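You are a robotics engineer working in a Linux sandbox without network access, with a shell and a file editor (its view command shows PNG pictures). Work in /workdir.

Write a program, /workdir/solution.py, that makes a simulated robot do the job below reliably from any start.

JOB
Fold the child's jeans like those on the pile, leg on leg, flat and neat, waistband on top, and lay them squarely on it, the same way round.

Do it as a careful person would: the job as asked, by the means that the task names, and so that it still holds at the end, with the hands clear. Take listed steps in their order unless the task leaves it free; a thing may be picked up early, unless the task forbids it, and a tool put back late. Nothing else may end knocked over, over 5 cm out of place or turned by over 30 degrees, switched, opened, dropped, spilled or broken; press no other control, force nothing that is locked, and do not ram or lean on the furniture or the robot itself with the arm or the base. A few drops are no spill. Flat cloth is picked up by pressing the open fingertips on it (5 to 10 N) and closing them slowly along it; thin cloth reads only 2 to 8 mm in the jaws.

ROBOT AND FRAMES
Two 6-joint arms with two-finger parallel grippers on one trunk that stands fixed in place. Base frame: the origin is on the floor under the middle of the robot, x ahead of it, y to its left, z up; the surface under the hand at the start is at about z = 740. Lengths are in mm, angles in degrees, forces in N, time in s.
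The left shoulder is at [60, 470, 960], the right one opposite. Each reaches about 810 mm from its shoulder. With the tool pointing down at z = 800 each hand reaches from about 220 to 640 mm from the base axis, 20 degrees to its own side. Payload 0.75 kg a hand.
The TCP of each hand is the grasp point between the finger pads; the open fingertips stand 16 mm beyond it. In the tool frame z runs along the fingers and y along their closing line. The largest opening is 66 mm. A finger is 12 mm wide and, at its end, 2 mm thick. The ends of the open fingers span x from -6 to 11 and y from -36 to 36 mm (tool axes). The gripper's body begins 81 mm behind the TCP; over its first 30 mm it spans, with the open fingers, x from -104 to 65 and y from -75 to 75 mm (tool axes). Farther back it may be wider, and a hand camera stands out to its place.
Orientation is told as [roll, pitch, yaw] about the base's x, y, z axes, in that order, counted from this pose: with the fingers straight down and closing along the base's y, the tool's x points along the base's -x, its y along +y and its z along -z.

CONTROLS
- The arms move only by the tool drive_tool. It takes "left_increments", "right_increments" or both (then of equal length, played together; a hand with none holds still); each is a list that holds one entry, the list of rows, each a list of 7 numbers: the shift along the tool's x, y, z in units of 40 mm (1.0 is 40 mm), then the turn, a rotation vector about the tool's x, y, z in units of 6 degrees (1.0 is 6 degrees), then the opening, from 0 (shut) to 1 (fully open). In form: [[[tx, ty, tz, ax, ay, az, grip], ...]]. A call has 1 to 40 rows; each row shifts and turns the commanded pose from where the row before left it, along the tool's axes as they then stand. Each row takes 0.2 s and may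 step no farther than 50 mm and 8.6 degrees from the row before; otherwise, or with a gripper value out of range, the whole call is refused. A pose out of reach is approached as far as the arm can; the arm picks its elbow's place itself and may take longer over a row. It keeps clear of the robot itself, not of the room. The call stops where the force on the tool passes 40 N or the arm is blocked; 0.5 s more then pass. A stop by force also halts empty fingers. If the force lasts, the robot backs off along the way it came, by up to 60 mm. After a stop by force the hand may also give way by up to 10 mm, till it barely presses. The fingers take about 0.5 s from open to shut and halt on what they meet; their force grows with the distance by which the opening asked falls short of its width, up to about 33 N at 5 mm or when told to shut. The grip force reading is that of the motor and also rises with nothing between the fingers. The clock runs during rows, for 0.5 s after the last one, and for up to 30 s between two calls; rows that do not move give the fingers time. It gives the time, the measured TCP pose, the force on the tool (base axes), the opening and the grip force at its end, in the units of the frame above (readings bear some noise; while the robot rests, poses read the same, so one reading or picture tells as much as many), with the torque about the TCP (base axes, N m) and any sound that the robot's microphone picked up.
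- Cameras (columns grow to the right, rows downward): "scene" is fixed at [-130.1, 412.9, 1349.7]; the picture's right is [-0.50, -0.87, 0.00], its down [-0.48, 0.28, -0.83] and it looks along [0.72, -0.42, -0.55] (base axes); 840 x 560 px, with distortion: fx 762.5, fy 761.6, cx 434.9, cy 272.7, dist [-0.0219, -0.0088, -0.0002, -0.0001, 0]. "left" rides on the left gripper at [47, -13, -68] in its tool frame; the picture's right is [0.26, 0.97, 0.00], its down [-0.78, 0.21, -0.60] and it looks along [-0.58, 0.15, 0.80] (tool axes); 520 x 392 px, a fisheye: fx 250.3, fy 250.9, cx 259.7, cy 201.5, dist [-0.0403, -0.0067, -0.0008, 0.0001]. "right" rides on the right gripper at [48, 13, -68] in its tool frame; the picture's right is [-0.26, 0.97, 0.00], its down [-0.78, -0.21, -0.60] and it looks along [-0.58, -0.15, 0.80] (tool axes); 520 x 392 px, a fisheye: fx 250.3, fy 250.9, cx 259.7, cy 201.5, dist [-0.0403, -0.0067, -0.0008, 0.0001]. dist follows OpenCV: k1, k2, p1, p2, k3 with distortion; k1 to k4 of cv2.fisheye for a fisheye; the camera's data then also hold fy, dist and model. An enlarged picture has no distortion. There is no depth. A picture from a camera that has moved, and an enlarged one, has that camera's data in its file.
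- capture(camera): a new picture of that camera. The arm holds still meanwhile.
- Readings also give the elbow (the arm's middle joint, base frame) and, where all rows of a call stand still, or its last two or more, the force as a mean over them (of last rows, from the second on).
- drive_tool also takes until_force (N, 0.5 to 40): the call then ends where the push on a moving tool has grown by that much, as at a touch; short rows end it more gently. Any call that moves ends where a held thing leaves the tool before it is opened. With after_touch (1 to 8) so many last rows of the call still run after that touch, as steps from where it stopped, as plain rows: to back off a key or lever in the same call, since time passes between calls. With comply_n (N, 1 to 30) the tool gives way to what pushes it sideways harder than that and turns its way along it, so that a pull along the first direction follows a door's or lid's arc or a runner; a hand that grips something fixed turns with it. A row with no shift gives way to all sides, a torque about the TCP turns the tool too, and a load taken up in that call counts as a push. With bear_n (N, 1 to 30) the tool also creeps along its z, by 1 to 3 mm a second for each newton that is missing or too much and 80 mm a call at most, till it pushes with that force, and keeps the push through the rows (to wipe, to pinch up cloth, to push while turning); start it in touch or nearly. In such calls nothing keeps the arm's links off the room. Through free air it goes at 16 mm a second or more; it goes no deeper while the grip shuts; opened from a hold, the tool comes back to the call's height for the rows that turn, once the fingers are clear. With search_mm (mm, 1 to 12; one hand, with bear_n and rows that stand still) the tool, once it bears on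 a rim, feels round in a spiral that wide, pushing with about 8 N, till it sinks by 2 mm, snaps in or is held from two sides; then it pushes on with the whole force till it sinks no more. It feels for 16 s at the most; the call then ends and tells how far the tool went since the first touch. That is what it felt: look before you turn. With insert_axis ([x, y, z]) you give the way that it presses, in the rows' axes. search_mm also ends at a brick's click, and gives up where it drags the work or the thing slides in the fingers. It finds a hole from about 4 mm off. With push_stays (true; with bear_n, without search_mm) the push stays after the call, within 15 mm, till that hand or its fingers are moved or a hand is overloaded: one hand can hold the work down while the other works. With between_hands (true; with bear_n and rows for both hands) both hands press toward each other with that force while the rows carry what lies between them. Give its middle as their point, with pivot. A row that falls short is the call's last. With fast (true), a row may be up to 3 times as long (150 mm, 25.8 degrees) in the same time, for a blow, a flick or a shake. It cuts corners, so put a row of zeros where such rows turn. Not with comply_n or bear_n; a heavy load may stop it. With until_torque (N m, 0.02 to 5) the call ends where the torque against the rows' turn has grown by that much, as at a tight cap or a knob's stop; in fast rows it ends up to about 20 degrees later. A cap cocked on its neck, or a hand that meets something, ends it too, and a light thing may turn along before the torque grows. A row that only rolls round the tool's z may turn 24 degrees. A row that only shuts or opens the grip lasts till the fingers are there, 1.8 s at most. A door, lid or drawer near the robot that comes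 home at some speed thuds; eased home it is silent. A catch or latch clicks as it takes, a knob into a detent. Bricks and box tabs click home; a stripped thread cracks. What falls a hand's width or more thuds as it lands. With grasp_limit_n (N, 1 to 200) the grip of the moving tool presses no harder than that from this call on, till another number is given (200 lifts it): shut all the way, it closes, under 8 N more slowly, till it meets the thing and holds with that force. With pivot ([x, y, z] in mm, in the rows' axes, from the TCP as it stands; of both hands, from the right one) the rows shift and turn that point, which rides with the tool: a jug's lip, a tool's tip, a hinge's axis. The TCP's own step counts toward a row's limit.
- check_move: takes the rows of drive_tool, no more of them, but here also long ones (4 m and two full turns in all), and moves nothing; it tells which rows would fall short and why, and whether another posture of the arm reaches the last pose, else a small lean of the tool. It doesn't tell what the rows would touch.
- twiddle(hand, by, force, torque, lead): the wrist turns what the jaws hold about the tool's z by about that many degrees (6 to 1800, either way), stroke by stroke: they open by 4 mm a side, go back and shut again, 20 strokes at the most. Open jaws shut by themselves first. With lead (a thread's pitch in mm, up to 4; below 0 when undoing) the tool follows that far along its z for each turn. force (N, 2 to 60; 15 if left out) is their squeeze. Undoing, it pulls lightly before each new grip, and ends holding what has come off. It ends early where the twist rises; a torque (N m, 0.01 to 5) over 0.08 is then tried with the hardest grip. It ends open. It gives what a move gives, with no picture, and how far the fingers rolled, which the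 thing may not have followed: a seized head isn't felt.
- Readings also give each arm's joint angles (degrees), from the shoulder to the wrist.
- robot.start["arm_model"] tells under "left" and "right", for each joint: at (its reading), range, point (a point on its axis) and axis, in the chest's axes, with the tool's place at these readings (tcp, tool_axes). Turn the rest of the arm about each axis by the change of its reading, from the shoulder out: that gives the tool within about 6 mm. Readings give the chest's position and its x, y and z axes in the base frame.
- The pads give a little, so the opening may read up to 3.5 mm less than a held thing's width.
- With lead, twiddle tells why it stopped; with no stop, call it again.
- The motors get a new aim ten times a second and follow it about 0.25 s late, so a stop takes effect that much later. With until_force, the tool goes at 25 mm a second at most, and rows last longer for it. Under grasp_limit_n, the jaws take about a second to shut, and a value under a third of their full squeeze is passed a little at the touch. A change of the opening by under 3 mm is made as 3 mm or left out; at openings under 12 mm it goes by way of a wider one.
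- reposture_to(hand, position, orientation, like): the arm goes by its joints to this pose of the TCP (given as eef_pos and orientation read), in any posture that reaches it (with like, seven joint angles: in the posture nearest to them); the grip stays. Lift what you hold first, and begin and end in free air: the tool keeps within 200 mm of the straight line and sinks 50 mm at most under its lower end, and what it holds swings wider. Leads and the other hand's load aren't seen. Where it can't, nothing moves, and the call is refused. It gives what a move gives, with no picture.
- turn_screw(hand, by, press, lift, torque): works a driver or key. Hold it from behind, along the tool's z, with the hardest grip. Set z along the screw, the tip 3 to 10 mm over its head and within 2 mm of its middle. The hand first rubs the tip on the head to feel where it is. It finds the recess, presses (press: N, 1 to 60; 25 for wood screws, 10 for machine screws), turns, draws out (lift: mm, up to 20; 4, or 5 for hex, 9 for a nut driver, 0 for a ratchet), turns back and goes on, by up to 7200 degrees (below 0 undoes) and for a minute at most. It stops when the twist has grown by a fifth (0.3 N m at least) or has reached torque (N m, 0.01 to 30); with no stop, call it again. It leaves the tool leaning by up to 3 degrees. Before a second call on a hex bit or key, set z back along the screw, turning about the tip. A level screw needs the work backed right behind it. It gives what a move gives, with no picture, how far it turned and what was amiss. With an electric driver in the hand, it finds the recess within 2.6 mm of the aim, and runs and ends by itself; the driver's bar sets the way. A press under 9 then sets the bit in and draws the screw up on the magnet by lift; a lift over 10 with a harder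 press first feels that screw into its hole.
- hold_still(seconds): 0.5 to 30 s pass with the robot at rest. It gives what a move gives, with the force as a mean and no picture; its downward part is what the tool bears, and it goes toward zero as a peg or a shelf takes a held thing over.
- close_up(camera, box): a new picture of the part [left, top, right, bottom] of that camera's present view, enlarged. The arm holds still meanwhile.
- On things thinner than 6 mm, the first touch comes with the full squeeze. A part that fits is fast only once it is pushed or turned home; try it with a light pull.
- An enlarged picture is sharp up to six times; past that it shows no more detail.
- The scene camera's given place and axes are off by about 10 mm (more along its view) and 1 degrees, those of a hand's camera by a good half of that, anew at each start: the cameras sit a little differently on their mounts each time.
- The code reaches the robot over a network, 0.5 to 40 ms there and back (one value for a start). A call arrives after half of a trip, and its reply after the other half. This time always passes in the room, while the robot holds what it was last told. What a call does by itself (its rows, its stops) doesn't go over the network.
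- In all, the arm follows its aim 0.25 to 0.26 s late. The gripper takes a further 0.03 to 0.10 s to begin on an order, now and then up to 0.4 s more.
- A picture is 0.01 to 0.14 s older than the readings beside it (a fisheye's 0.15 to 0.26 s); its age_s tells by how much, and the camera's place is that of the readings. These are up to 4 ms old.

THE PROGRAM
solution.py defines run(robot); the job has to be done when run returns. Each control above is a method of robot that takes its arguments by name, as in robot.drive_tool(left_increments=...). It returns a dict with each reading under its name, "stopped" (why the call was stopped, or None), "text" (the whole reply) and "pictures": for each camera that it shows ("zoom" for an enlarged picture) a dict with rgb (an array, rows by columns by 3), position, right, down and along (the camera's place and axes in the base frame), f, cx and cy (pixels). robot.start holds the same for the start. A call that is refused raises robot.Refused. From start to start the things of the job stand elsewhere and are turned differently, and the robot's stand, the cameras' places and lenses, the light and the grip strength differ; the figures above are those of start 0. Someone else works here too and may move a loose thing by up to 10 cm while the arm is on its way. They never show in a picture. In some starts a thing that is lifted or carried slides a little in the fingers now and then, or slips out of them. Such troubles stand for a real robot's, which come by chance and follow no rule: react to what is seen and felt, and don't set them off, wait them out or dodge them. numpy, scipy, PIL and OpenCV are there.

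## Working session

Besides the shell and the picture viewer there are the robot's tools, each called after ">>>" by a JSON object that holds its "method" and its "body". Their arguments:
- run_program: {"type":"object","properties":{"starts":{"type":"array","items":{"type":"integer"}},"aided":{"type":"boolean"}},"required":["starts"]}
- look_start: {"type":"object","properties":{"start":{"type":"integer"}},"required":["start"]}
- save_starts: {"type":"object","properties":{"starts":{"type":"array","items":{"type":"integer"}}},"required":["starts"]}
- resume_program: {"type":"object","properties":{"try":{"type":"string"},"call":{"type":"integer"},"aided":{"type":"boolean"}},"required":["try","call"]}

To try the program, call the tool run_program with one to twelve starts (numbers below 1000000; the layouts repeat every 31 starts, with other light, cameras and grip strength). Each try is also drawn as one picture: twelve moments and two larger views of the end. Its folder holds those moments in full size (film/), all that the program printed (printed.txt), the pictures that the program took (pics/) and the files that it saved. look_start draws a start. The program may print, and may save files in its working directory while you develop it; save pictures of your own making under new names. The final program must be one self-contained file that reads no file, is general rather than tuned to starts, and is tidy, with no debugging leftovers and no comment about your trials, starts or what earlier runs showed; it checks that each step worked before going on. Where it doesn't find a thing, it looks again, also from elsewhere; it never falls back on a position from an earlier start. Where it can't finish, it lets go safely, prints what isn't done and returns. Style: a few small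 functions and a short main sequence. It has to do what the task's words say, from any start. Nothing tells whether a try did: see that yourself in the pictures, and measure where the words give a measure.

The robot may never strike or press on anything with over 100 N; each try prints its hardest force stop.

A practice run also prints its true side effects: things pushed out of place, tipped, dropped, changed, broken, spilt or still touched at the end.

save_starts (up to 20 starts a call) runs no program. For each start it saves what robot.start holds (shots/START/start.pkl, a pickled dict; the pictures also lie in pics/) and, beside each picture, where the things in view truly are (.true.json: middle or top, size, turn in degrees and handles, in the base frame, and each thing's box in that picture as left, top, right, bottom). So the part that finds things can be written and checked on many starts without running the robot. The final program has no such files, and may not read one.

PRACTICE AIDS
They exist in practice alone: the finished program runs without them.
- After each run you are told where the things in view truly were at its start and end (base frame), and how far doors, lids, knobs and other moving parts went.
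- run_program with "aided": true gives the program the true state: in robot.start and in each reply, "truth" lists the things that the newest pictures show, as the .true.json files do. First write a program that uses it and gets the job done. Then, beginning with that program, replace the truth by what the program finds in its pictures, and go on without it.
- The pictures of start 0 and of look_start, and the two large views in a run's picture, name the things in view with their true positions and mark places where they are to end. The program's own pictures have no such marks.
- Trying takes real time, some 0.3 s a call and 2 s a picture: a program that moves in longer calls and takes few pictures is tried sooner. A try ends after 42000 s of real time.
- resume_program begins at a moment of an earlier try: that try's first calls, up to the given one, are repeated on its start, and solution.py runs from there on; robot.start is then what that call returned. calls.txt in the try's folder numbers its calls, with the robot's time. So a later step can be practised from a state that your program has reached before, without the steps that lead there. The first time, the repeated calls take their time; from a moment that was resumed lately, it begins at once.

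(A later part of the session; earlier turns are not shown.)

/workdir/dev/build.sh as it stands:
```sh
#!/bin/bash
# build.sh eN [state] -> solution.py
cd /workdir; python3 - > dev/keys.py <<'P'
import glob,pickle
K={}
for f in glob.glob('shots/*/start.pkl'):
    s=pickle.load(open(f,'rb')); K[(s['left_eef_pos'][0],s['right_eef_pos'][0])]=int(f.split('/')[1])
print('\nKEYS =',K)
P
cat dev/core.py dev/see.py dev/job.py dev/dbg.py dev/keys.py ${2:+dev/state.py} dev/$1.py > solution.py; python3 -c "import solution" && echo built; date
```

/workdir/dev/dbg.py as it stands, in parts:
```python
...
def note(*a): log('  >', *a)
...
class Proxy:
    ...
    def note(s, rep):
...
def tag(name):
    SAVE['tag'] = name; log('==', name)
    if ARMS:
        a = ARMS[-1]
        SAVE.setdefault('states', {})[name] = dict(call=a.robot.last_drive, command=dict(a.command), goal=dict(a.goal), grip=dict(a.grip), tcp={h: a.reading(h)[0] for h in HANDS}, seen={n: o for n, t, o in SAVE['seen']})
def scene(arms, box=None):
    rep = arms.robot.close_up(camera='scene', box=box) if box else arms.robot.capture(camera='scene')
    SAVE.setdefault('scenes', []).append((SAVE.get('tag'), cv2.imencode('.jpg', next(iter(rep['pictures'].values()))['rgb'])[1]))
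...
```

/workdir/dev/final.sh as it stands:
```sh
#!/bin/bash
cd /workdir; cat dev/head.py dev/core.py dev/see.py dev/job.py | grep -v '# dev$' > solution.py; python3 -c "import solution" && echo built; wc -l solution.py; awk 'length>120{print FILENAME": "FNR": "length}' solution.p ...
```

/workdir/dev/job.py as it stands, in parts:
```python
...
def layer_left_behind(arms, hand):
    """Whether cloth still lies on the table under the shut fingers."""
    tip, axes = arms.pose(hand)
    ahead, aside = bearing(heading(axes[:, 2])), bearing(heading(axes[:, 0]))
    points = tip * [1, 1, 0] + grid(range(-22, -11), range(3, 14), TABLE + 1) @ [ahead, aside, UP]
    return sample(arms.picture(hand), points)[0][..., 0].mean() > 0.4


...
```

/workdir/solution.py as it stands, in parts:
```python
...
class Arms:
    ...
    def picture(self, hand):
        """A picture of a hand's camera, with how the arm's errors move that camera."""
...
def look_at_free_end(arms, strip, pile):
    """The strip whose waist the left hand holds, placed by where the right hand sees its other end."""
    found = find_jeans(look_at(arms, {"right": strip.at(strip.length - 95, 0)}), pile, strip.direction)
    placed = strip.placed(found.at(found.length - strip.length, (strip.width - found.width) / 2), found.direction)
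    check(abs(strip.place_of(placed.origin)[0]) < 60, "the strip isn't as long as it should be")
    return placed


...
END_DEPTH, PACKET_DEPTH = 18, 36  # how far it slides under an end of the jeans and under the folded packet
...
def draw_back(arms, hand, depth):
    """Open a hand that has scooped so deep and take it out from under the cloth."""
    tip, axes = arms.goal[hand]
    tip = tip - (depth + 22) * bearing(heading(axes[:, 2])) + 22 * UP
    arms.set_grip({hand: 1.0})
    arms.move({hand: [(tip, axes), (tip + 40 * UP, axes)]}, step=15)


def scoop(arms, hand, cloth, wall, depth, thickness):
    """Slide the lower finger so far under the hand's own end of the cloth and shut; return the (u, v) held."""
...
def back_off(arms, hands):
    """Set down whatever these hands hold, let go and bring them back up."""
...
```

View /workdir/view/a.png

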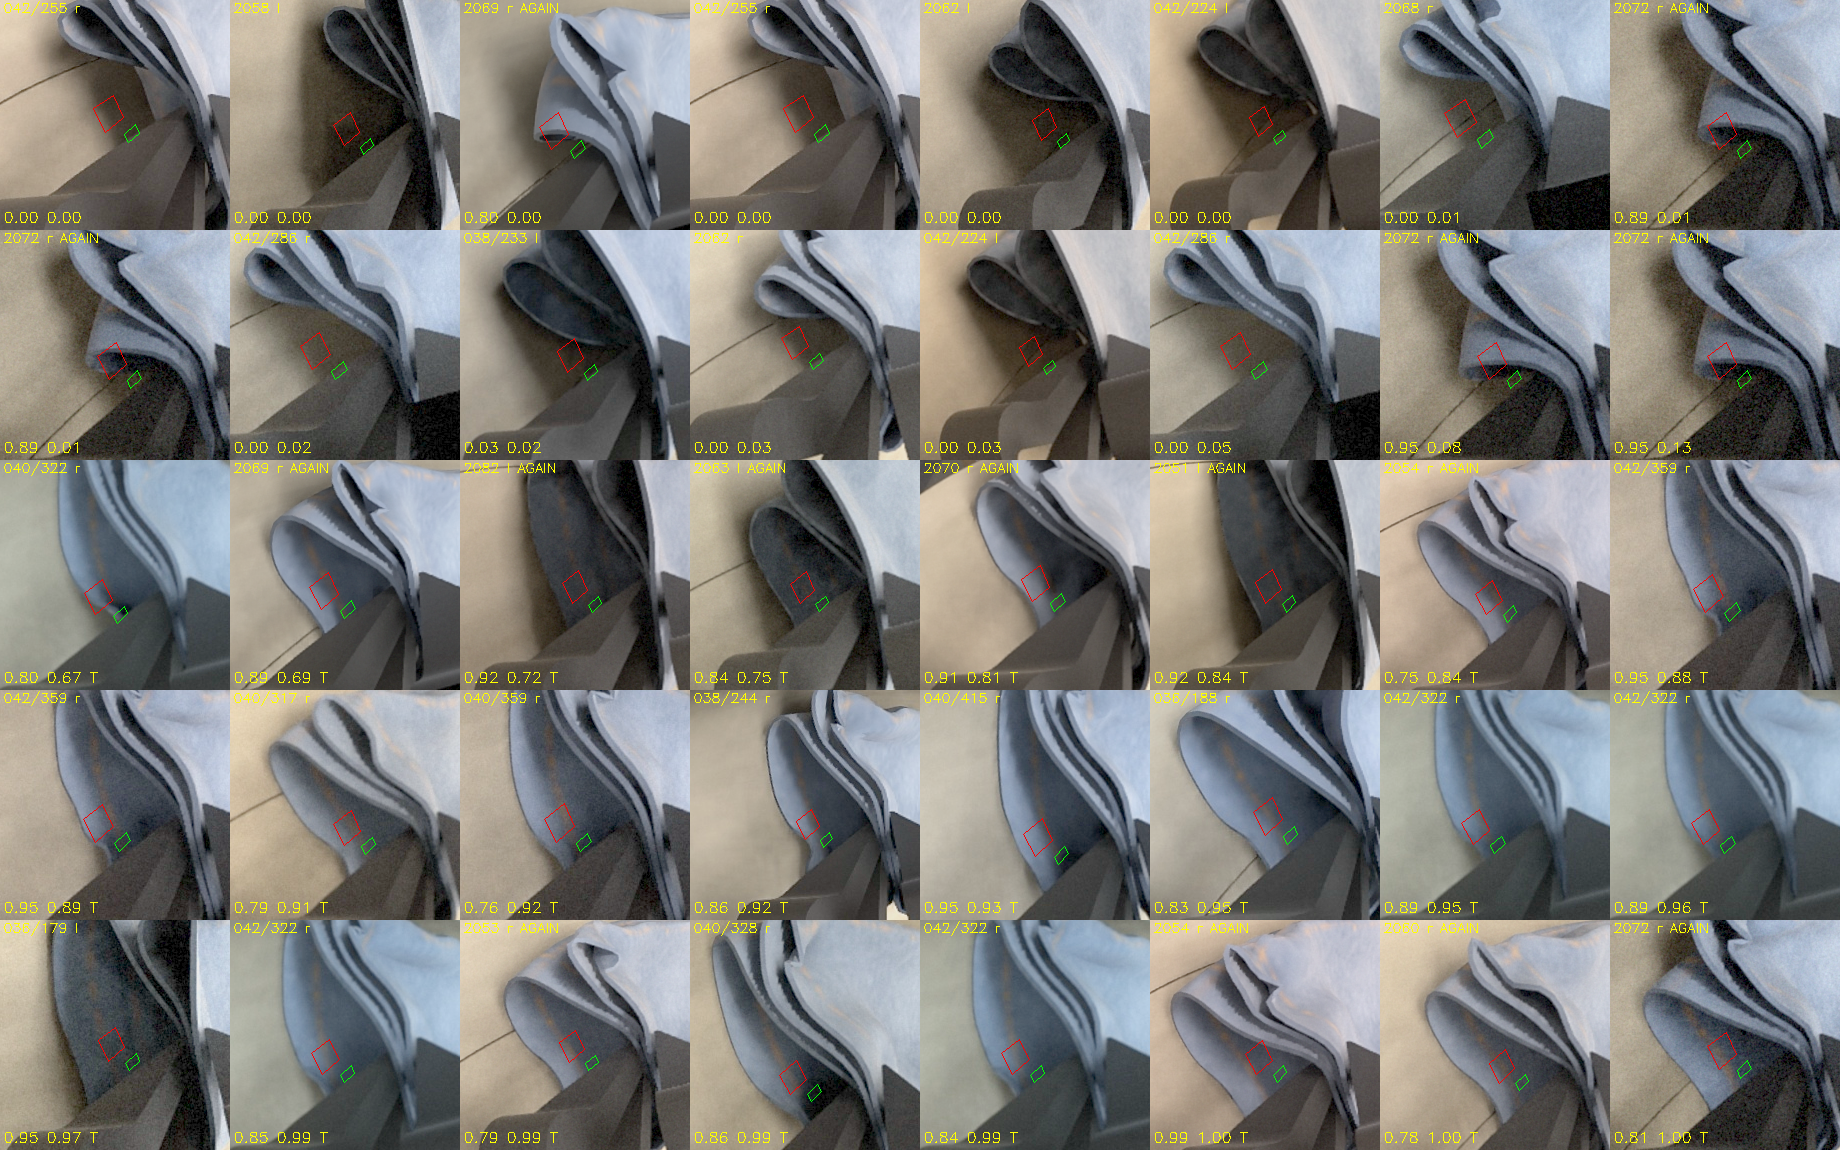

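```bash
cd /workdir/dev && cp job.py job_043.py && sed -i 's/grid(range(-22, -11), range(3, 14), TABLE + 1)/grid(range(-15, -7), range(-7, -2), TABLE + 1)/' job.py && diff job.py job_043.py; cat dbg.py; echo ------; cat e14.py; echo -----; cat e15.py; grep -c . ../runs/042_start224/log.txt; grep -n -A40 "== hem" ../runs/042_start322/log.txt | cut -c1-200 | head -70
```

```text
241c241
<     points = tip * [1, 1, 0] + grid(range(-15, -7), range(-7, -2), TABLE + 1) @ [ahead, aside, UP]
---
>     points = tip * [1, 1, 0] + grid(range(-22, -11), range(3, 14), TABLE + 1) @ [ahead, aside, UP]


# ================================================================ dev harness
import pickle, traceback, time
np.set_printoptions(suppress=True, linewidth=250, precision=1)
SAVE = {"pics": [], "marks": {}, "seen": []}
def log(*a):
    with open('log.txt', 'a') as f: print(*[round(float(x), 1) if isinstance(x, (float, np.floating)) else x for x in a], file=f)
def note(*a): log('  >', *a)
def seen(name, o):
    SAVE['seen'].append((name, SAVE.get('tag'), dict(o.__dict__)))
    log('  > SEEN', name, 'origin', o.origin[:2], 'dir', o.direction, 'L', o.length, 'W', o.width)
class Proxy:
    def __init__(s, robot):
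        s.r = robot; s.start = robot.start; s.Refused = robot.Refused; s.things = {}; s.n = 0; s.last_drive = 0; s.note(robot.start)
    def note(s, rep):
        tr = rep.get('truth')
        if tr:
            for t in (tr['things'] if isinstance(tr, dict) else tr):
                if t['name'] == 'folded jeans' and t['centre'][2] < 770: continue
                old = s.things.get(t['name']); s.things[t['name']] = t
                if t['name'] == 'folded jeans' and (old is None or np.abs(np.array(old['centre']) - t['centre']).max() > 1.5): log('      truth pile', t['centre'], t['yaw'])
                if t['name'] == 'small jeans' and (old is None or np.abs(np.array(old['own_corners']) - t['own_corners']).max() > 1.5):
                    log('      truth own', np.array(t['own_corners']).astype(int).tolist(), 'box', np.array(t['corners']).astype(int)[:, :2].tolist(), 'top', t['top_z'], 'neck', t.get('neck'))
    def __getattr__(s, name):
        def call(**kw):
            rep = getattr(s.r, name)(**kw); s.n += 1; s.note(rep); s.last_drive = s.n if name == 'drive_tool' else s.last_drive; return rep
        return call
_follow, _picture = Arms.follow, Arms.picture
def follow(self, paths, grips=None, **options):
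    want = {h: p[-1] for h, p in paths.items()}
    try: _follow(self, paths, grips, **options)
    finally: report(self, want)
def report(self, want):
    r = self.reply
    for h, (tip, axes) in want.items():
        at, held = self.pose(h)
        log(f"#{self.robot.n} t={r['t']:.1f} {h[0]} goal={tip.round().astype(int).tolist()} off={(at-tip).round().astype(int).tolist()} ang={np.degrees(np.linalg.norm(turn_between(axes,held))):.0f} F={np.round(r[h+'_wrist_force']).astype(int).tolist()} w={r[h+'_width']}")
    for l in r['text'].split('\n'):
        if l and not l.startswith(('left_', 'right_', 'chest', 't:', 'left joints', 'right joints', 'stops so far', 'hardest press')): log('   !!', l[:260])
def picture(self, hand):
    p = _picture(self, hand); p['tag'] = SAVE.get('tag', ''); p['t'] = self.reply['t']; p['truth'] = dict(self.robot.things); p['tip'] = self.pose(hand); SAVE['pics'].append(p); SAVE['errors'] = self.errors; return p
Arms.follow, Arms.picture = follow, picture
_init = Arms.__init__
def init(self, robot):
    _init(self, robot); ARMS.append(self); SAVE['arm_model'] = robot.start['arm_model']
Arms.__init__, ARMS = init, []
def tag(name):
    SAVE['tag'] = name; log('==', name)
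    if ARMS:
        a = ARMS[-1]
        SAVE.setdefault('states', {})[name] = dict(call=a.robot.last_drive, command=dict(a.command), goal=dict(a.goal), grip=dict(a.grip), tcp={h: a.reading(h)[0] for h in HANDS}, seen={n: o for n, t, o in SAVE['seen']})
def scene(arms, box=None):
    rep = arms.robot.close_up(camera='scene', box=box) if box else arms.robot.capture(camera='scene')
    SAVE.setdefault('scenes', []).append((SAVE.get('tag'), cv2.imencode('.jpg', next(iter(rep['pictures'].values()))['rgb'])[1]))
main = run
def run(robot):
    key = robot.start['left_eef_pos'][0], robot.start['right_eef_pos'][0]
    start = KEYS.get(key); globals().update(VAR.get(start, {})); log('start', start, VAR.get(start))
    try:
        main(Proxy(robot))
    except Exception:
        log(traceback.format_exc())
    for p in SAVE['pics']: p.pop('layers', None); p['jpg'] = cv2.imencode('.jpg', p.pop('rgb'), [1, 96])[1]
    pickle.dump(SAVE, open('log.pkl', 'wb'))
------
SINK = None
VAR = {322: dict(SINK=1), 353: dict(SINK=1), 384: dict(SINK=3), 415: dict(SINK=3), 337: dict(SINK=1), 368: dict(SINK=3),
       328: dict(SINK=1), 359: dict(SINK=3), 325: dict(SINK=3), 334: dict(SINK=1), 317: dict(SINK=1), 311: dict(SINK=3)}
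def once(name): return False
class Finished(Exception): pass
def scoop(arms, hand, cloth, wall, depth, thickness):
    u, outward = (25, cloth.direction + 180) if hand == "left" else (cloth.length - 25, cloth.direction)
    inside = cloth.at(u, cloth.middle_at(u)) - 35 * bearing(outward)
    edge = inside + cloth.to_edge(inside, outward) * bearing(outward)
    direction = scoop_heading(hand, edge, outward + 180, wall)
    axes, ahead = scooping(hand, direction, SCOOP_LEAN), bearing(direction)
    sideways = (ahead @ cloth.across) * cloth.across
    edge -= (depth + 25) * sideways
    above = HALF_OPENING * axes[:, 1] * np.sign(axes[2, 1])
    ready = edge - 14 * ahead + above + 22 * UP
    approach = [(ready + 90 * UP, scooping(hand, direction, 35)), (ready + 40 * UP, axes), (ready, axes), (ready, axes)]
    arms.move({hand: approach})
    miss = edge_miss(arms.picture(hand), cloth, edge - 22 * cloth.across + 2 * UP, direction + 180, 32)
    touch_down(arms, {hand: edge - (miss + 8) * ahead + above}, 6)
    tip = arms.goal[hand][0] + 0.3 * (arms.reply[hand + "_wrist_force"][2] - 4) * UP
    gap = (edge + above - arms.pose(hand)[0]) @ ahead - miss + 8
    if hand == "right":
        tip = tip - (SINK + 1) * UP
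        arms.picture(hand)
        arms.move({hand: (tip + gap * ahead, axes)}, step=7)
        arms.picture(hand)
        arms.move({hand: (tip + (gap + depth) * ahead + 3 * UP, axes)}, step=7)
        arms.picture(hand)
    else:
        arms.move({hand: [(tip + gap * ahead, axes), (tip + (gap + depth) * ahead + 3 * UP, axes)]}, step=7)
    arms.set_grip({hand: 0.0}, grasp_limit_n=33)
    arms.picture(hand); note(hand, "scooped", *cloth.place_of(arms.pose(hand)[0] + miss * ahead), "swerve", direction - outward - 180, "w", arms.width(hand))  # dev
    if arms.width(hand) < thickness:
        arms.set_grip({hand: 1.0})
        arms.move({hand: approach[::-1]}, step=15)
        raise Trouble("the fingers didn't get round all the layers")
    return cloth.place_of(arms.pose(hand)[0] + miss * ahead - 14 * sideways)
def fold_waist(arms, strip, waist, pile, wall):
    tag("doubled")
    u, v = waist
    strip = draw_by_waist(arms, strip, waist, WAIST_Y - u - arms.goal["left"][0][1], wall)
    strip = look_at_free_end(arms, strip, pile)
    tag("fold3")
    raise Finished()
-----
VAR = {}
def once(name): return False
class Finished(Exception): pass
SCOOP_LEAN = 63
KINDS = [("A", 59, 0, 7), ("B", 63, 0, 7), ("C", 63, 5, 7), ("D", 59, 5, 7), ("E", 59, -5, 7), ("F", 63, 0, 16)]
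def left_behind(arms, hand, ahead):
    tip = arms.pose(hand)[0] * [1, 1, 0] + (TABLE + 1) * UP
    points = tip + grid(np.arange(-22, -11), np.arange(3, 14), 0) @ [ahead, np.cross(UP, ahead), UP]
    return sample(arms.picture(hand), points)[0][..., 0].mean()
def take_hems(arms, strip, pile, wall):
    tag("hem"); hand, depth = "right", END_DEPTH
    first = int(arms.robot.start['left_eef_pos'][0] * 10) % 6
    order = [KINDS[(first + k) % 6] for k in range(6)]
    for k, (name, lean, roll, step) in enumerate(order + order[::-1][1:] + order[::-1][:1]):
        if k % 4 == 0:
            if k: arms.move({hand: approach[::-1]}, step=25)
            cloth = strip = look_at_free_end(arms, strip, pile)
        tag("try%d" % k)
        u, outward = cloth.length - 25, cloth.direction
        inside = cloth.at(u, cloth.middle_at(u)) - 35 * bearing(outward)
        edge = inside + cloth.to_edge(inside, outward) * bearing(outward)
        direction = scoop_heading(hand, edge, outward + 180, wall)
        ahead = bearing(direction); axes = turn(np.radians(roll) * ahead) @ scooping(hand, direction, lean)
        sideways = (ahead @ cloth.across) * cloth.across
        edge -= (depth + 25) * sideways
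        above = HALF_OPENING * axes[:, 1] * np.sign(axes[2, 1])
        ready = edge - 14 * ahead + above + 22 * UP
        approach = [(ready + 90 * UP, scooping(hand, direction, 35)), (ready + 40 * UP, axes), (ready, axes), (ready, axes)]
        arms.move({hand: approach if k % 4 == 0 else approach[1:]})
        miss = edge_miss(arms.picture(hand), cloth, edge - 22 * cloth.across + 2 * UP, direction + 180, 32)
        touch_down(arms, {hand: edge - (miss + 8) * ahead + above}, 6)
        tip = arms.goal[hand][0] + 0.3 * (arms.reply[hand + "_wrist_force"][2] - 4) * UP
        gap = (edge + above - arms.pose(hand)[0]) @ ahead - miss + 8
        arms.move({hand: [(tip + gap * ahead, axes), (tip + (gap + depth) * ahead + 3 * UP, axes)]}, step=step)
        log('  TEXT', [l for l in arms.reply['text'].split('\n') if 'hardest' in l])
        arms.set_grip({hand: 0.0}, grasp_limit_n=33)
        note("KIND", name, "k", k, "swerve", direction - outward - 180, "w", arms.width(hand), "hang", 100 * left_behind(arms, hand, ahead), "miss", miss)
        arms.set_grip({hand: 1.0})
        arms.move({hand: approach[-1]}, step=15)
    raise Finished()
def run(robot, _run=run):
    global back_off
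    def back_off(*a):
        if SAVE['tag'].startswith('try'): raise Finished()
        _back_off(*a)
    _run(robot)
_back_off = back_off
180
79:== hem
80-#58 t=64.6 r goal=[260, -81, 1010] off=[-1, 0, 5] ang=1 F=[0, -2, 1] w=66.0
81-#60 t=66.6 r goal=[274, -88, 1010] off=[1, 1, 4] ang=0 F=[2, 1, 1] w=66.0
82-  > SEEN end of strip origin [366.2 497.4] dir -99.2 L 667.2 W 168.9
83-  > moved by 2.0 -2.9 turn 0.3
84-#62 t=70.6 r goal=[248, -157, 790] off=[-2, 6, 7] ang=0 F=[-4, -2, 4] w=66.0
85-  > edge miss 3.5 bare% 0.9
86-#64 t=71.6 r goal=[249, -160, 778] off=[-2, 5, 8] ang=0 F=[-3, -1, 3] w=66.0
87-#65 t=72.5 r goal=[249, -160, 765] off=[-1, 5, 8] ang=0 F=[-3, -1, 4] w=66.0
88-#66 t=73.2 r goal=[249, -160, 763] off=[0, 5, 8] ang=0 F=[-2, -2, 4] w=66.0
89-#67 t=73.9 r goal=[249, -160, 761] off=[0, 5, 9] ang=1 F=[-3, -5, 8] w=65.8
90-      truth own [[181, -151, 745], [179, -132, 760], [324, 464, 774], [334, 473, 758]] box [[419, 444], [334, 473], [174, -139], [273, -161]] top 808.0 neck [419.0, 444.0, 793.0]
91-#68 t=75.7 r goal=[240, -127, 765] off=[0, 4, 7] ang=0 F=[-2, -3, 2] w=66.0
92-      truth own [[182, -151, 751], [179, -131, 763], [324, 464, 774], [334, 473, 758]] box [[419, 444], [334, 473], [174, -139], [269, -154]] top 808.0 neck [419.0, 444.0, 793.0]
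93-#69 t=76.8 r goal=[240, -127, 765] off=[1, 5, 7] ang=1 F=[-2, -2, 2] w=3.2
94-  > right scooped 606.4 -27.9 swerve 24.0 w 3.2
95-  > LAYER LEFT
96-      truth own [[179, -151, 747], [178, -133, 760], [324, 464, 774], [334, 473, 758]] box [[419, 444], [334, 473], [179, -151], [278, -164]] top 808.0 neck [419.0, 444.0, 793.0]
97-#72 t=78.0 r goal=[240, -127, 765] off=[1, 6, 7] ang=1 F=[-4, -2, 3] w=66.0
98-#73 t=79.9 r goal=[251, -165, 827] off=[0, 6, -2] ang=1 F=[3, 3, -4] w=66.0
99-#74 t=82.5 r goal=[248, -157, 790] off=[-1, 5, 8] ang=1 F=[-4, -2, 4] w=66.0
100-  > edge miss 0.5 bare% 1.7
101-#76 t=83.4 r goal=[248, -157, 777] off=[0, 5, 8] ang=1 F=[-3, -2, 3] w=66.0
102-#77 t=84.2 r goal=[246, -156, 765] off=[1, 5, 9] ang=0 F=[-3, -2, 4] w=66.0
103-#78 t=84.9 r goal=[246, -156, 763] off=[0, 5, 8] ang=0 F=[-2, -3, 4] w=66.0
104-#79 t=85.6 r goal=[246, -156, 761] off=[0, 6, 9] ang=1 F=[-1, -6, 8] w=65.6
105-      truth own [[181, -151, 745], [176, -132, 759], [324, 464, 775], [334, 473, 759]] box [[420, 445], [334, 473], [172, -139], [269, -161]] top 809.0 neck [420.0, 445.0, 794.0]
106-#80 t=87.3 r goal=[238, -124, 765] off=[-1, 4, 7] ang=1 F=[-2, -3, 2] w=66.0
107-      truth own [[180, -150, 752], [177, -131, 763], [325, 464, 775], [334, 473, 759]] box [[420, 445], [334, 473], [180, -150], [268, -155]] top 809.0 neck [420.0, 445.0, 794.0]
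108-#81 t=88.5 r goal=[238, -124, 765] off=[-1, 4, 7] ang=1 F=[-1, -1, 2] w=3.2
109-  > right scooped 608.5 -31.0 swerve 24.0 w 3.2
110-  > LAYER LEFT
111-      truth own [[177, -151, 748], [177, -133, 760], [325, 464, 775], [334, 473, 759]] box [[420, 445], [334, 473], [177, -151], [278, -164]] top 809.0 neck [420.0, 445.0, 794.0]
112-#84 t=89.7 r goal=[238, -124, 765] off=[0, 4, 7] ang=1 F=[-2, -2, 3] w=65.8
113-#85 t=91.6 r goal=[248, -163, 827] off=[-1, 6, 1] ang=1 F=[4, 3, -5] w=66.0
114-#86 t=94.1 r goal=[248, -157, 790] off=[0, 5, 8] ang=1 F=[-4, -2, 3] w=66.0
115-  > edge miss 0.5 bare% 1.8
116-#88 t=95.1 r goal=[247, -157, 777] off=[1, 4, 9] ang=1 F=[-3, -1, 3] w=66.0
117-#89 t=96.1 r goal=[245, -156, 764] off=[2, 5, 8] ang=1 F=[-3, -2, 4] w=66.0
118-#90 t=96.8 r goal=[245, -156, 762] off=[2, 5, 9] ang=1 F=[-2, -3, 4] w=66.0
119-#91 t=97.5 r goal=[245, -156, 760] off=[2, 5, 10] ang=1 F=[-4, -8, 11] w=65.5
```

```bash
cd /workdir/dev && cat > e16.py <<'E'
VAR = {}
def once(name): return False
class Finished(Exception): pass
_left = layer_left_behind
def layer_left_behind(arms, hand):
    r = _left(arms, hand); note("LEFT?", r); return r
def take_hems(arms, strip, pile, wall):
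    tag("hem"); strip = look_at_free_end(arms, strip, pile)
    for k in range(5):
        try:
            scoop(arms, "right", strip, wall, END_DEPTH, 2.5); layer_left_behind(arms, "right"); draw_back(arms, "right", END_DEPTH)
        except Trouble as trouble:
            note("HEM TROUBLE", trouble); arms.picture("right"); scene(arms); back_off(arms, ["right"]); strip = look_at_free_end(arms, strip, pile)
    raise Finished()
E
./build.sh e16
```

```text
built
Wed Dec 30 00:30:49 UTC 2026
```

>>> {"method": "run_program", "body": {"starts": [2072,57,88,119,150,181,2069,54,85,116,229,275], "aided": true}}

```text
start 2072: the program ran to its end; ended at 131 s after 123 calls; force stops 0; side effects: wash jeans is still touched; picture: runs/046_start2072/film.png
truly, at the start (base frame, mm): small jeans middle [371.0, 66.0, 745.0], its own corners (two of the hem, then the upper outer ends) [[186.0, -254.0, 749.0], [556.0, -254.0, 750.0], [497.0, 390.0, 748.0], [247.0, 389.0, 751.0]], the middle of its top edge [370.0, 391.0, 742.0], 100% lying open; folded jeans middle [378.0, -348.0, 780.0], turned -74.0 degrees; folded jeans middle [371.0, -357.0, 753.0], turned -77.0 degrees; pitcher middle [703.0, 510.0, 825.0], turned -99.0 degrees
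truly, at the end (base frame, mm): small jeans middle [296.0, 239.0, 749.0], its own corners (two of the hem, then the upper outer ends) [[217.0, -79.0, 744.0], [219.0, -67.0, 763.0], [292.0, 507.0, 806.0], [285.0, 552.0, 774.0]], the middle of its top edge [383.0, 555.0, 772.0], 52% lying open; folded jeans middle [375.0, -345.0, 779.0], turned -73.0 degrees; folded jeans middle [371.0, -357.0, 753.0], turned -77.0 degrees; pitcher middle [703.0, 510.0, 825.0], turned -99.0 degrees

start 57: the program ran to its end; ended at 129 s after 121 calls; force stops 0; side effects: wash jeans is still touched; picture: runs/046_start57/film.png
truly, at the start (base frame, mm): small jeans middle [371.0, 66.0, 745.0], its own corners (two of the hem, then the upper outer ends) [[186.0, -254.0, 749.0], [556.0, -254.0, 750.0], [498.0, 390.0, 748.0], [247.0, 389.0, 751.0]], the middle of its top edge [370.0, 391.0, 742.0], 100% lying open; folded jeans middle [378.0, -348.0, 780.0], turned -74.0 degrees; folded jeans middle [371.0, -357.0, 753.0], turned -77.0 degrees; pitcher middle [703.0, 510.0, 825.0], turned -99.0 degrees
truly, at the end (base frame, mm): small jeans middle [292.0, 238.0, 750.0], its own corners (two of the hem, then the upper outer ends) [[214.0, -79.0, 743.0], [211.0, -66.0, 763.0], [284.0, 509.0, 808.0], [284.0, 551.0, 775.0]], the middle of its top edge [378.0, 553.0, 778.0], 51% lying open; folded jeans middle [374.0, -344.0, 779.0], turned -72.0 degrees; folded jeans middle [371.0, -357.0, 753.0], turned -77.0 degrees; pitcher middle [703.0, 510.0, 825.0], turned -99.0 degrees

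start 88: the program ran to its end; ended at 131 s after 117 calls; force stops 0; side effects: wash jeans is still touched; picture: runs/046_start88/film.png
truly, at the start (base frame, mm): small jeans middle [371.0, 66.0, 745.0], its own corners (two of the hem, then the upper outer ends) [[186.0, -254.0, 749.0], [556.0, -254.0, 750.0], [498.0, 390.0, 748.0], [247.0, 389.0, 751.0]], the middle of its top edge [370.0, 391.0, 742.0], 100% lying open; pitcher middle [703.0, 510.0, 825.0], turned -99.0 degrees
truly, at the end (base frame, mm): small jeans middle [292.0, 238.0, 750.0], its own corners (two of the hem, then the upper outer ends) [[212.0, -77.0, 743.0], [209.0, -67.0, 761.0], [280.0, 512.0, 810.0], [292.0, 551.0, 779.0]], the middle of its top edge [382.0, 548.0, 787.0], 50% lying open; folded jeans middle [375.0, -345.0, 779.0], turned -73.0 degrees; folded jeans middle [371.0, -357.0, 753.0], turned -77.0 degrees; pitcher middle [703.0, 510.0, 825.0], turned -99.0 degrees

start 119: the program ran to its end; ended at 132 s after 120 calls; force stops 0; side effects: wash jeans is still touched; picture: runs/046_start119/film.png
truly, at the start (base frame, mm): small jeans middle [371.0, 66.0, 745.0], its own corners (two of the hem, then the upper outer ends) [[186.0, -254.0, 749.0], [556.0, -254.0, 750.0], [498.0, 390.0, 748.0], [247.0, 389.0, 751.0]], the middle of its top edge [370.0, 391.0, 742.0], 100% lying open; pitcher middle [703.0, 510.0, 825.0], turned -99.0 degrees
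truly, at the end (base frame, mm): small jeans middle [297.0, 235.0, 749.0], its own corners (two of the hem, then the upper outer ends) [[211.0, -81.0, 746.0], [215.0, -71.0, 760.0], [292.0, 505.0, 808.0], [292.0, 549.0, 776.0]], the middle of its top edge [388.0, 549.0, 776.0], 51% lying open; folded jeans middle [374.0, -344.0, 779.0], turned -72.0 degrees; folded jeans middle [371.0, -357.0, 753.0], turned -77.0 degrees; pitcher middle [703.0, 510.0, 825.0], turned -99.0 degrees

start 150: the program ran to its end; ended at 133 s after 123 calls; force stops 0; side effects: wash jeans is still touched; picture: runs/046_start150/film.png
truly, at the start (base frame, mm): small jeans middle [371.0, 66.0, 745.0], its own corners (two of the hem, then the upper outer ends) [[186.0, -254.0, 749.0], [556.0, -254.0, 750.0], [498.0, 390.0, 748.0], [247.0, 389.0, 751.0]], the middle of its top edge [370.0, 391.0, 742.0], 100% lying open; pitcher middle [703.0, 510.0, 825.0], turned -99.0 degrees
truly, at the end (base frame, mm): small jeans middle [291.0, 237.0, 750.0], its own corners (two of the hem, then the upper outer ends) [[216.0, -79.0, 744.0], [207.0, -66.0, 762.0], [279.0, 515.0, 810.0], [286.0, 551.0, 776.0]], the middle of its top edge [379.0, 550.0, 783.0], 51% lying open; folded jeans middle [378.0, -347.0, 779.0], turned -74.0 degrees; folded jeans middle [371.0, -357.0, 753.0], turned -77.0 degrees; pitcher middle [703.0, 510.0, 825.0], turned -99.0 degrees

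start 181: the program ran to its end; ended at 129 s after 120 calls; force stops 0; side effects: wash jeans is still touched; picture: runs/046_start181/film.png
truly, at the start (base frame, mm): small jeans middle [371.0, 66.0, 745.0], its own corners (two of the hem, then the upper outer ends) [[186.0, -254.0, 749.0], [556.0, -254.0, 750.0], [498.0, 390.0, 748.0], [247.0, 389.0, 751.0]], the middle of its top edge [370.0, 391.0, 742.0], 100% lying open; folded jeans middle [378.0, -348.0, 780.0], turned -74.0 degrees
truly, at the end (base frame, mm): small jeans middle [291.0, 234.0, 750.0], its own corners (two of the hem, then the upper outer ends) [[214.0, -82.0, 743.0], [214.0, -75.0, 761.0], [279.0, 508.0, 809.0], [287.0, 547.0, 777.0]], the middle of its top edge [380.0, 548.0, 780.0], 50% lying open; folded jeans middle [375.0, -345.0, 779.0], turned -73.0 degrees; folded jeans middle [371.0, -357.0, 753.0], turned -77.0 degrees; pitcher middle [703.0, 510.0, 825.0], turned -99.0 degrees

start 2069: the program ran to its end; ended at 136 s after 129 calls; force stops 0; side effects: wash jeans is still touched; picture: runs/046_start2069/film.png
truly, at the start (base frame, mm): small jeans middle [377.0, 112.0, 744.0], its own corners (two of the hem, then the upper outer ends) [[205.0, -216.0, 749.0], [580.0, -198.0, 749.0], [489.0, 442.0, 748.0], [238.0, 430.0, 751.0]], the middle of its top edge [362.0, 437.0, 742.0], 100% lying open; pitcher middle [703.0, 510.0, 825.0], turned -99.0 degrees
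truly, at the end (base frame, mm): small jeans middle [281.0, 173.0, 749.0], its own corners (two of the hem, then the upper outer ends) [[217.0, -149.0, 743.0], [213.0, -135.0, 758.0], [255.0, 459.0, 795.0], [249.0, 485.0, 772.0]], the middle of its top edge [347.0, 480.0, 792.0], 50% lying open; folded jeans middle [347.0, -407.0, 779.0], turned -79.0 degrees; folded jeans middle [339.0, -414.0, 753.0], turned -82.0 degrees; pitcher middle [703.0, 510.0, 825.0], turned -99.0 degrees

start 54: the program ran to its end; ended at 130 s after 119 calls; force stops 0; side effects: wash jeans is still touched; picture: runs/046_start54/film.png
truly, at the start (base frame, mm): small jeans middle [377.0, 112.0, 744.0], its own corners (two of the hem, then the upper outer ends) [[205.0, -216.0, 749.0], [580.0, -198.0, 749.0], [489.0, 442.0, 748.0], [238.0, 430.0, 751.0]], the middle of its top edge [362.0, 437.0, 742.0], 100% lying open; pitcher middle [703.0, 510.0, 825.0], turned -99.0 degrees
truly, at the end (base frame, mm): small jeans middle [279.0, 169.0, 750.0], its own corners (two of the hem, then the upper outer ends) [[216.0, -150.0, 743.0], [214.0, -137.0, 766.0], [257.0, 435.0, 806.0], [263.0, 482.0, 781.0]], the middle of its top edge [355.0, 482.0, 785.0], 50% lying open; folded jeans middle [347.0, -407.0, 779.0], turned -79.0 degrees; folded jeans middle [339.0, -414.0, 753.0], turned -82.0 degrees; pitcher middle [703.0, 510.0, 825.0], turned -99.0 degrees

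start 85: the program ran to its end; ended at 131 s after 122 calls; force stops 0; side effects: wash jeans is still touched; picture: runs/046_start85/film.png
truly, at the start (base frame, mm): small jeans middle [377.0, 112.0, 744.0], its own corners (two of the hem, then the upper outer ends) [[205.0, -216.0, 749.0], [580.0, -198.0, 749.0], [489.0, 442.0, 748.0], [238.0, 430.0, 751.0]], the middle of its top edge [362.0, 437.0, 742.0], 100% lying open; pitcher middle [703.0, 510.0, 825.0], turned -99.0 degrees
truly, at the end (base frame, mm): small jeans middle [273.0, 166.0, 749.0], its own corners (two of the hem, then the upper outer ends) [[216.0, -155.0, 742.0], [195.0, -141.0, 752.0], [239.0, 459.0, 793.0], [255.0, 482.0, 771.0]], the middle of its top edge [345.0, 472.0, 796.0], 52% lying open; folded jeans middle [347.0, -407.0, 779.0], turned -79.0 degrees; folded jeans middle [339.0, -414.0, 753.0], turned -82.0 degrees; pitcher middle [703.0, 510.0, 825.0], turned -99.0 degrees

start 116: the program ran to its end; ended at 149 s after 141 calls; force stops 0; side effects: wash jeans is still touched; picture: runs/046_start116/film.png
truly, at the start (base frame, mm): small jeans middle [377.0, 112.0, 744.0], its own corners (two of the hem, then the upper outer ends) [[205.0, -216.0, 749.0], [580.0, -198.0, 749.0], [489.0, 442.0, 748.0], [238.0, 430.0, 751.0]], the middle of its top edge [362.0, 437.0, 742.0], 100% lying open; pitcher middle [703.0, 510.0, 825.0], turned -99.0 degrees
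truly, at the end (base frame, mm): small jeans middle [278.0, 168.0, 750.0], its own corners (two of the hem, then the upper outer ends) [[219.0, -154.0, 743.0], [214.0, -140.0, 760.0], [254.0, 437.0, 809.0], [249.0, 478.0, 784.0]], the middle of its top edge [338.0, 476.0, 787.0], 50% lying open; folded jeans middle [347.0, -407.0, 779.0], turned -79.0 degrees; folded jeans middle [339.0, -414.0, 753.0], turned -82.0 degrees; pitcher middle [703.0, 510.0, 825.0], turned -99.0 degrees

start 229: the program ran to its end; ended at 128 s after 122 calls; force stops 0; side effects: wash jeans is still touched; picture: runs/046_start229/film.png
truly, at the start (base frame, mm): small jeans middle [408.0, 134.0, 744.0], its own corners (two of the hem, then the upper outer ends) [[180.0, -158.0, 749.0], [553.0, -207.0, 749.0], [576.0, 440.0, 748.0], [326.0, 471.0, 751.0]], the middle of its top edge [449.0, 457.0, 742.0], 100% lying open; folded jeans middle [478.0, -403.0, 779.0], turned -68.0 degrees; folded jeans middle [473.0, -412.0, 753.0], turned -71.0 degrees; pitcher middle [753.0, 510.0, 825.0], turned -99.0 degrees
truly, at the end (base frame, mm): small jeans middle [303.0, 155.0, 748.0], its own corners (two of the hem, then the upper outer ends) [[181.0, -151.0, 744.0], [180.0, -137.0, 758.0], [327.0, 466.0, 775.0], [334.0, 475.0, 754.0]], the middle of its top edge [422.0, 446.0, 795.0], 51% lying open; folded jeans middle [478.0, -403.0, 779.0], turned -68.0 degrees; folded jeans middle [473.0, -412.0, 753.0], turned -71.0 degrees; pitcher middle [753.0, 510.0, 825.0], turned -99.0 degrees

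start 275: the program ran to its end; ended at 128 s after 121 calls; force stops 0; side effects: wash jeans is still touched; picture: runs/046_start275/film.png
truly, at the start (base frame, mm): small jeans middle [404.0, 141.0, 744.0], its own corners (two of the hem, then the upper outer ends) [[184.0, -157.0, 749.0], [558.0, -196.0, 749.0], [564.0, 451.0, 748.0], [314.0, 476.0, 751.0]], the middle of its top edge [437.0, 465.0, 742.0], 100% lying open; folded jeans middle [372.0, -398.0, 779.0], turned -80.0 degrees
truly, at the end (base frame, mm): small jeans middle [303.0, 174.0, 749.0], its own corners (two of the hem, then the upper outer ends) [[190.0, -135.0, 745.0], [190.0, -118.0, 761.0], [324.0, 483.0, 778.0], [328.0, 494.0, 758.0]], the middle of its top edge [421.0, 466.0, 797.0], 50% lying open; folded jeans middle [372.0, -398.0, 779.0], turned -80.0 degrees; folded jeans middle [364.0, -405.0, 753.0], turned -83.0 degrees; pitcher middle [753.0, 510.0, 825.0], turned -99.0 degrees
solution.py:789: RuntimeWarning: invalid value encountered in arccos
  note(hand, "back", np.linalg.norm(spot - spots[0][0]), "turn", outward - spots[0][1], "lean", np.degrees(np.arccos(-pose[1][2, 2])))  # dev
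```

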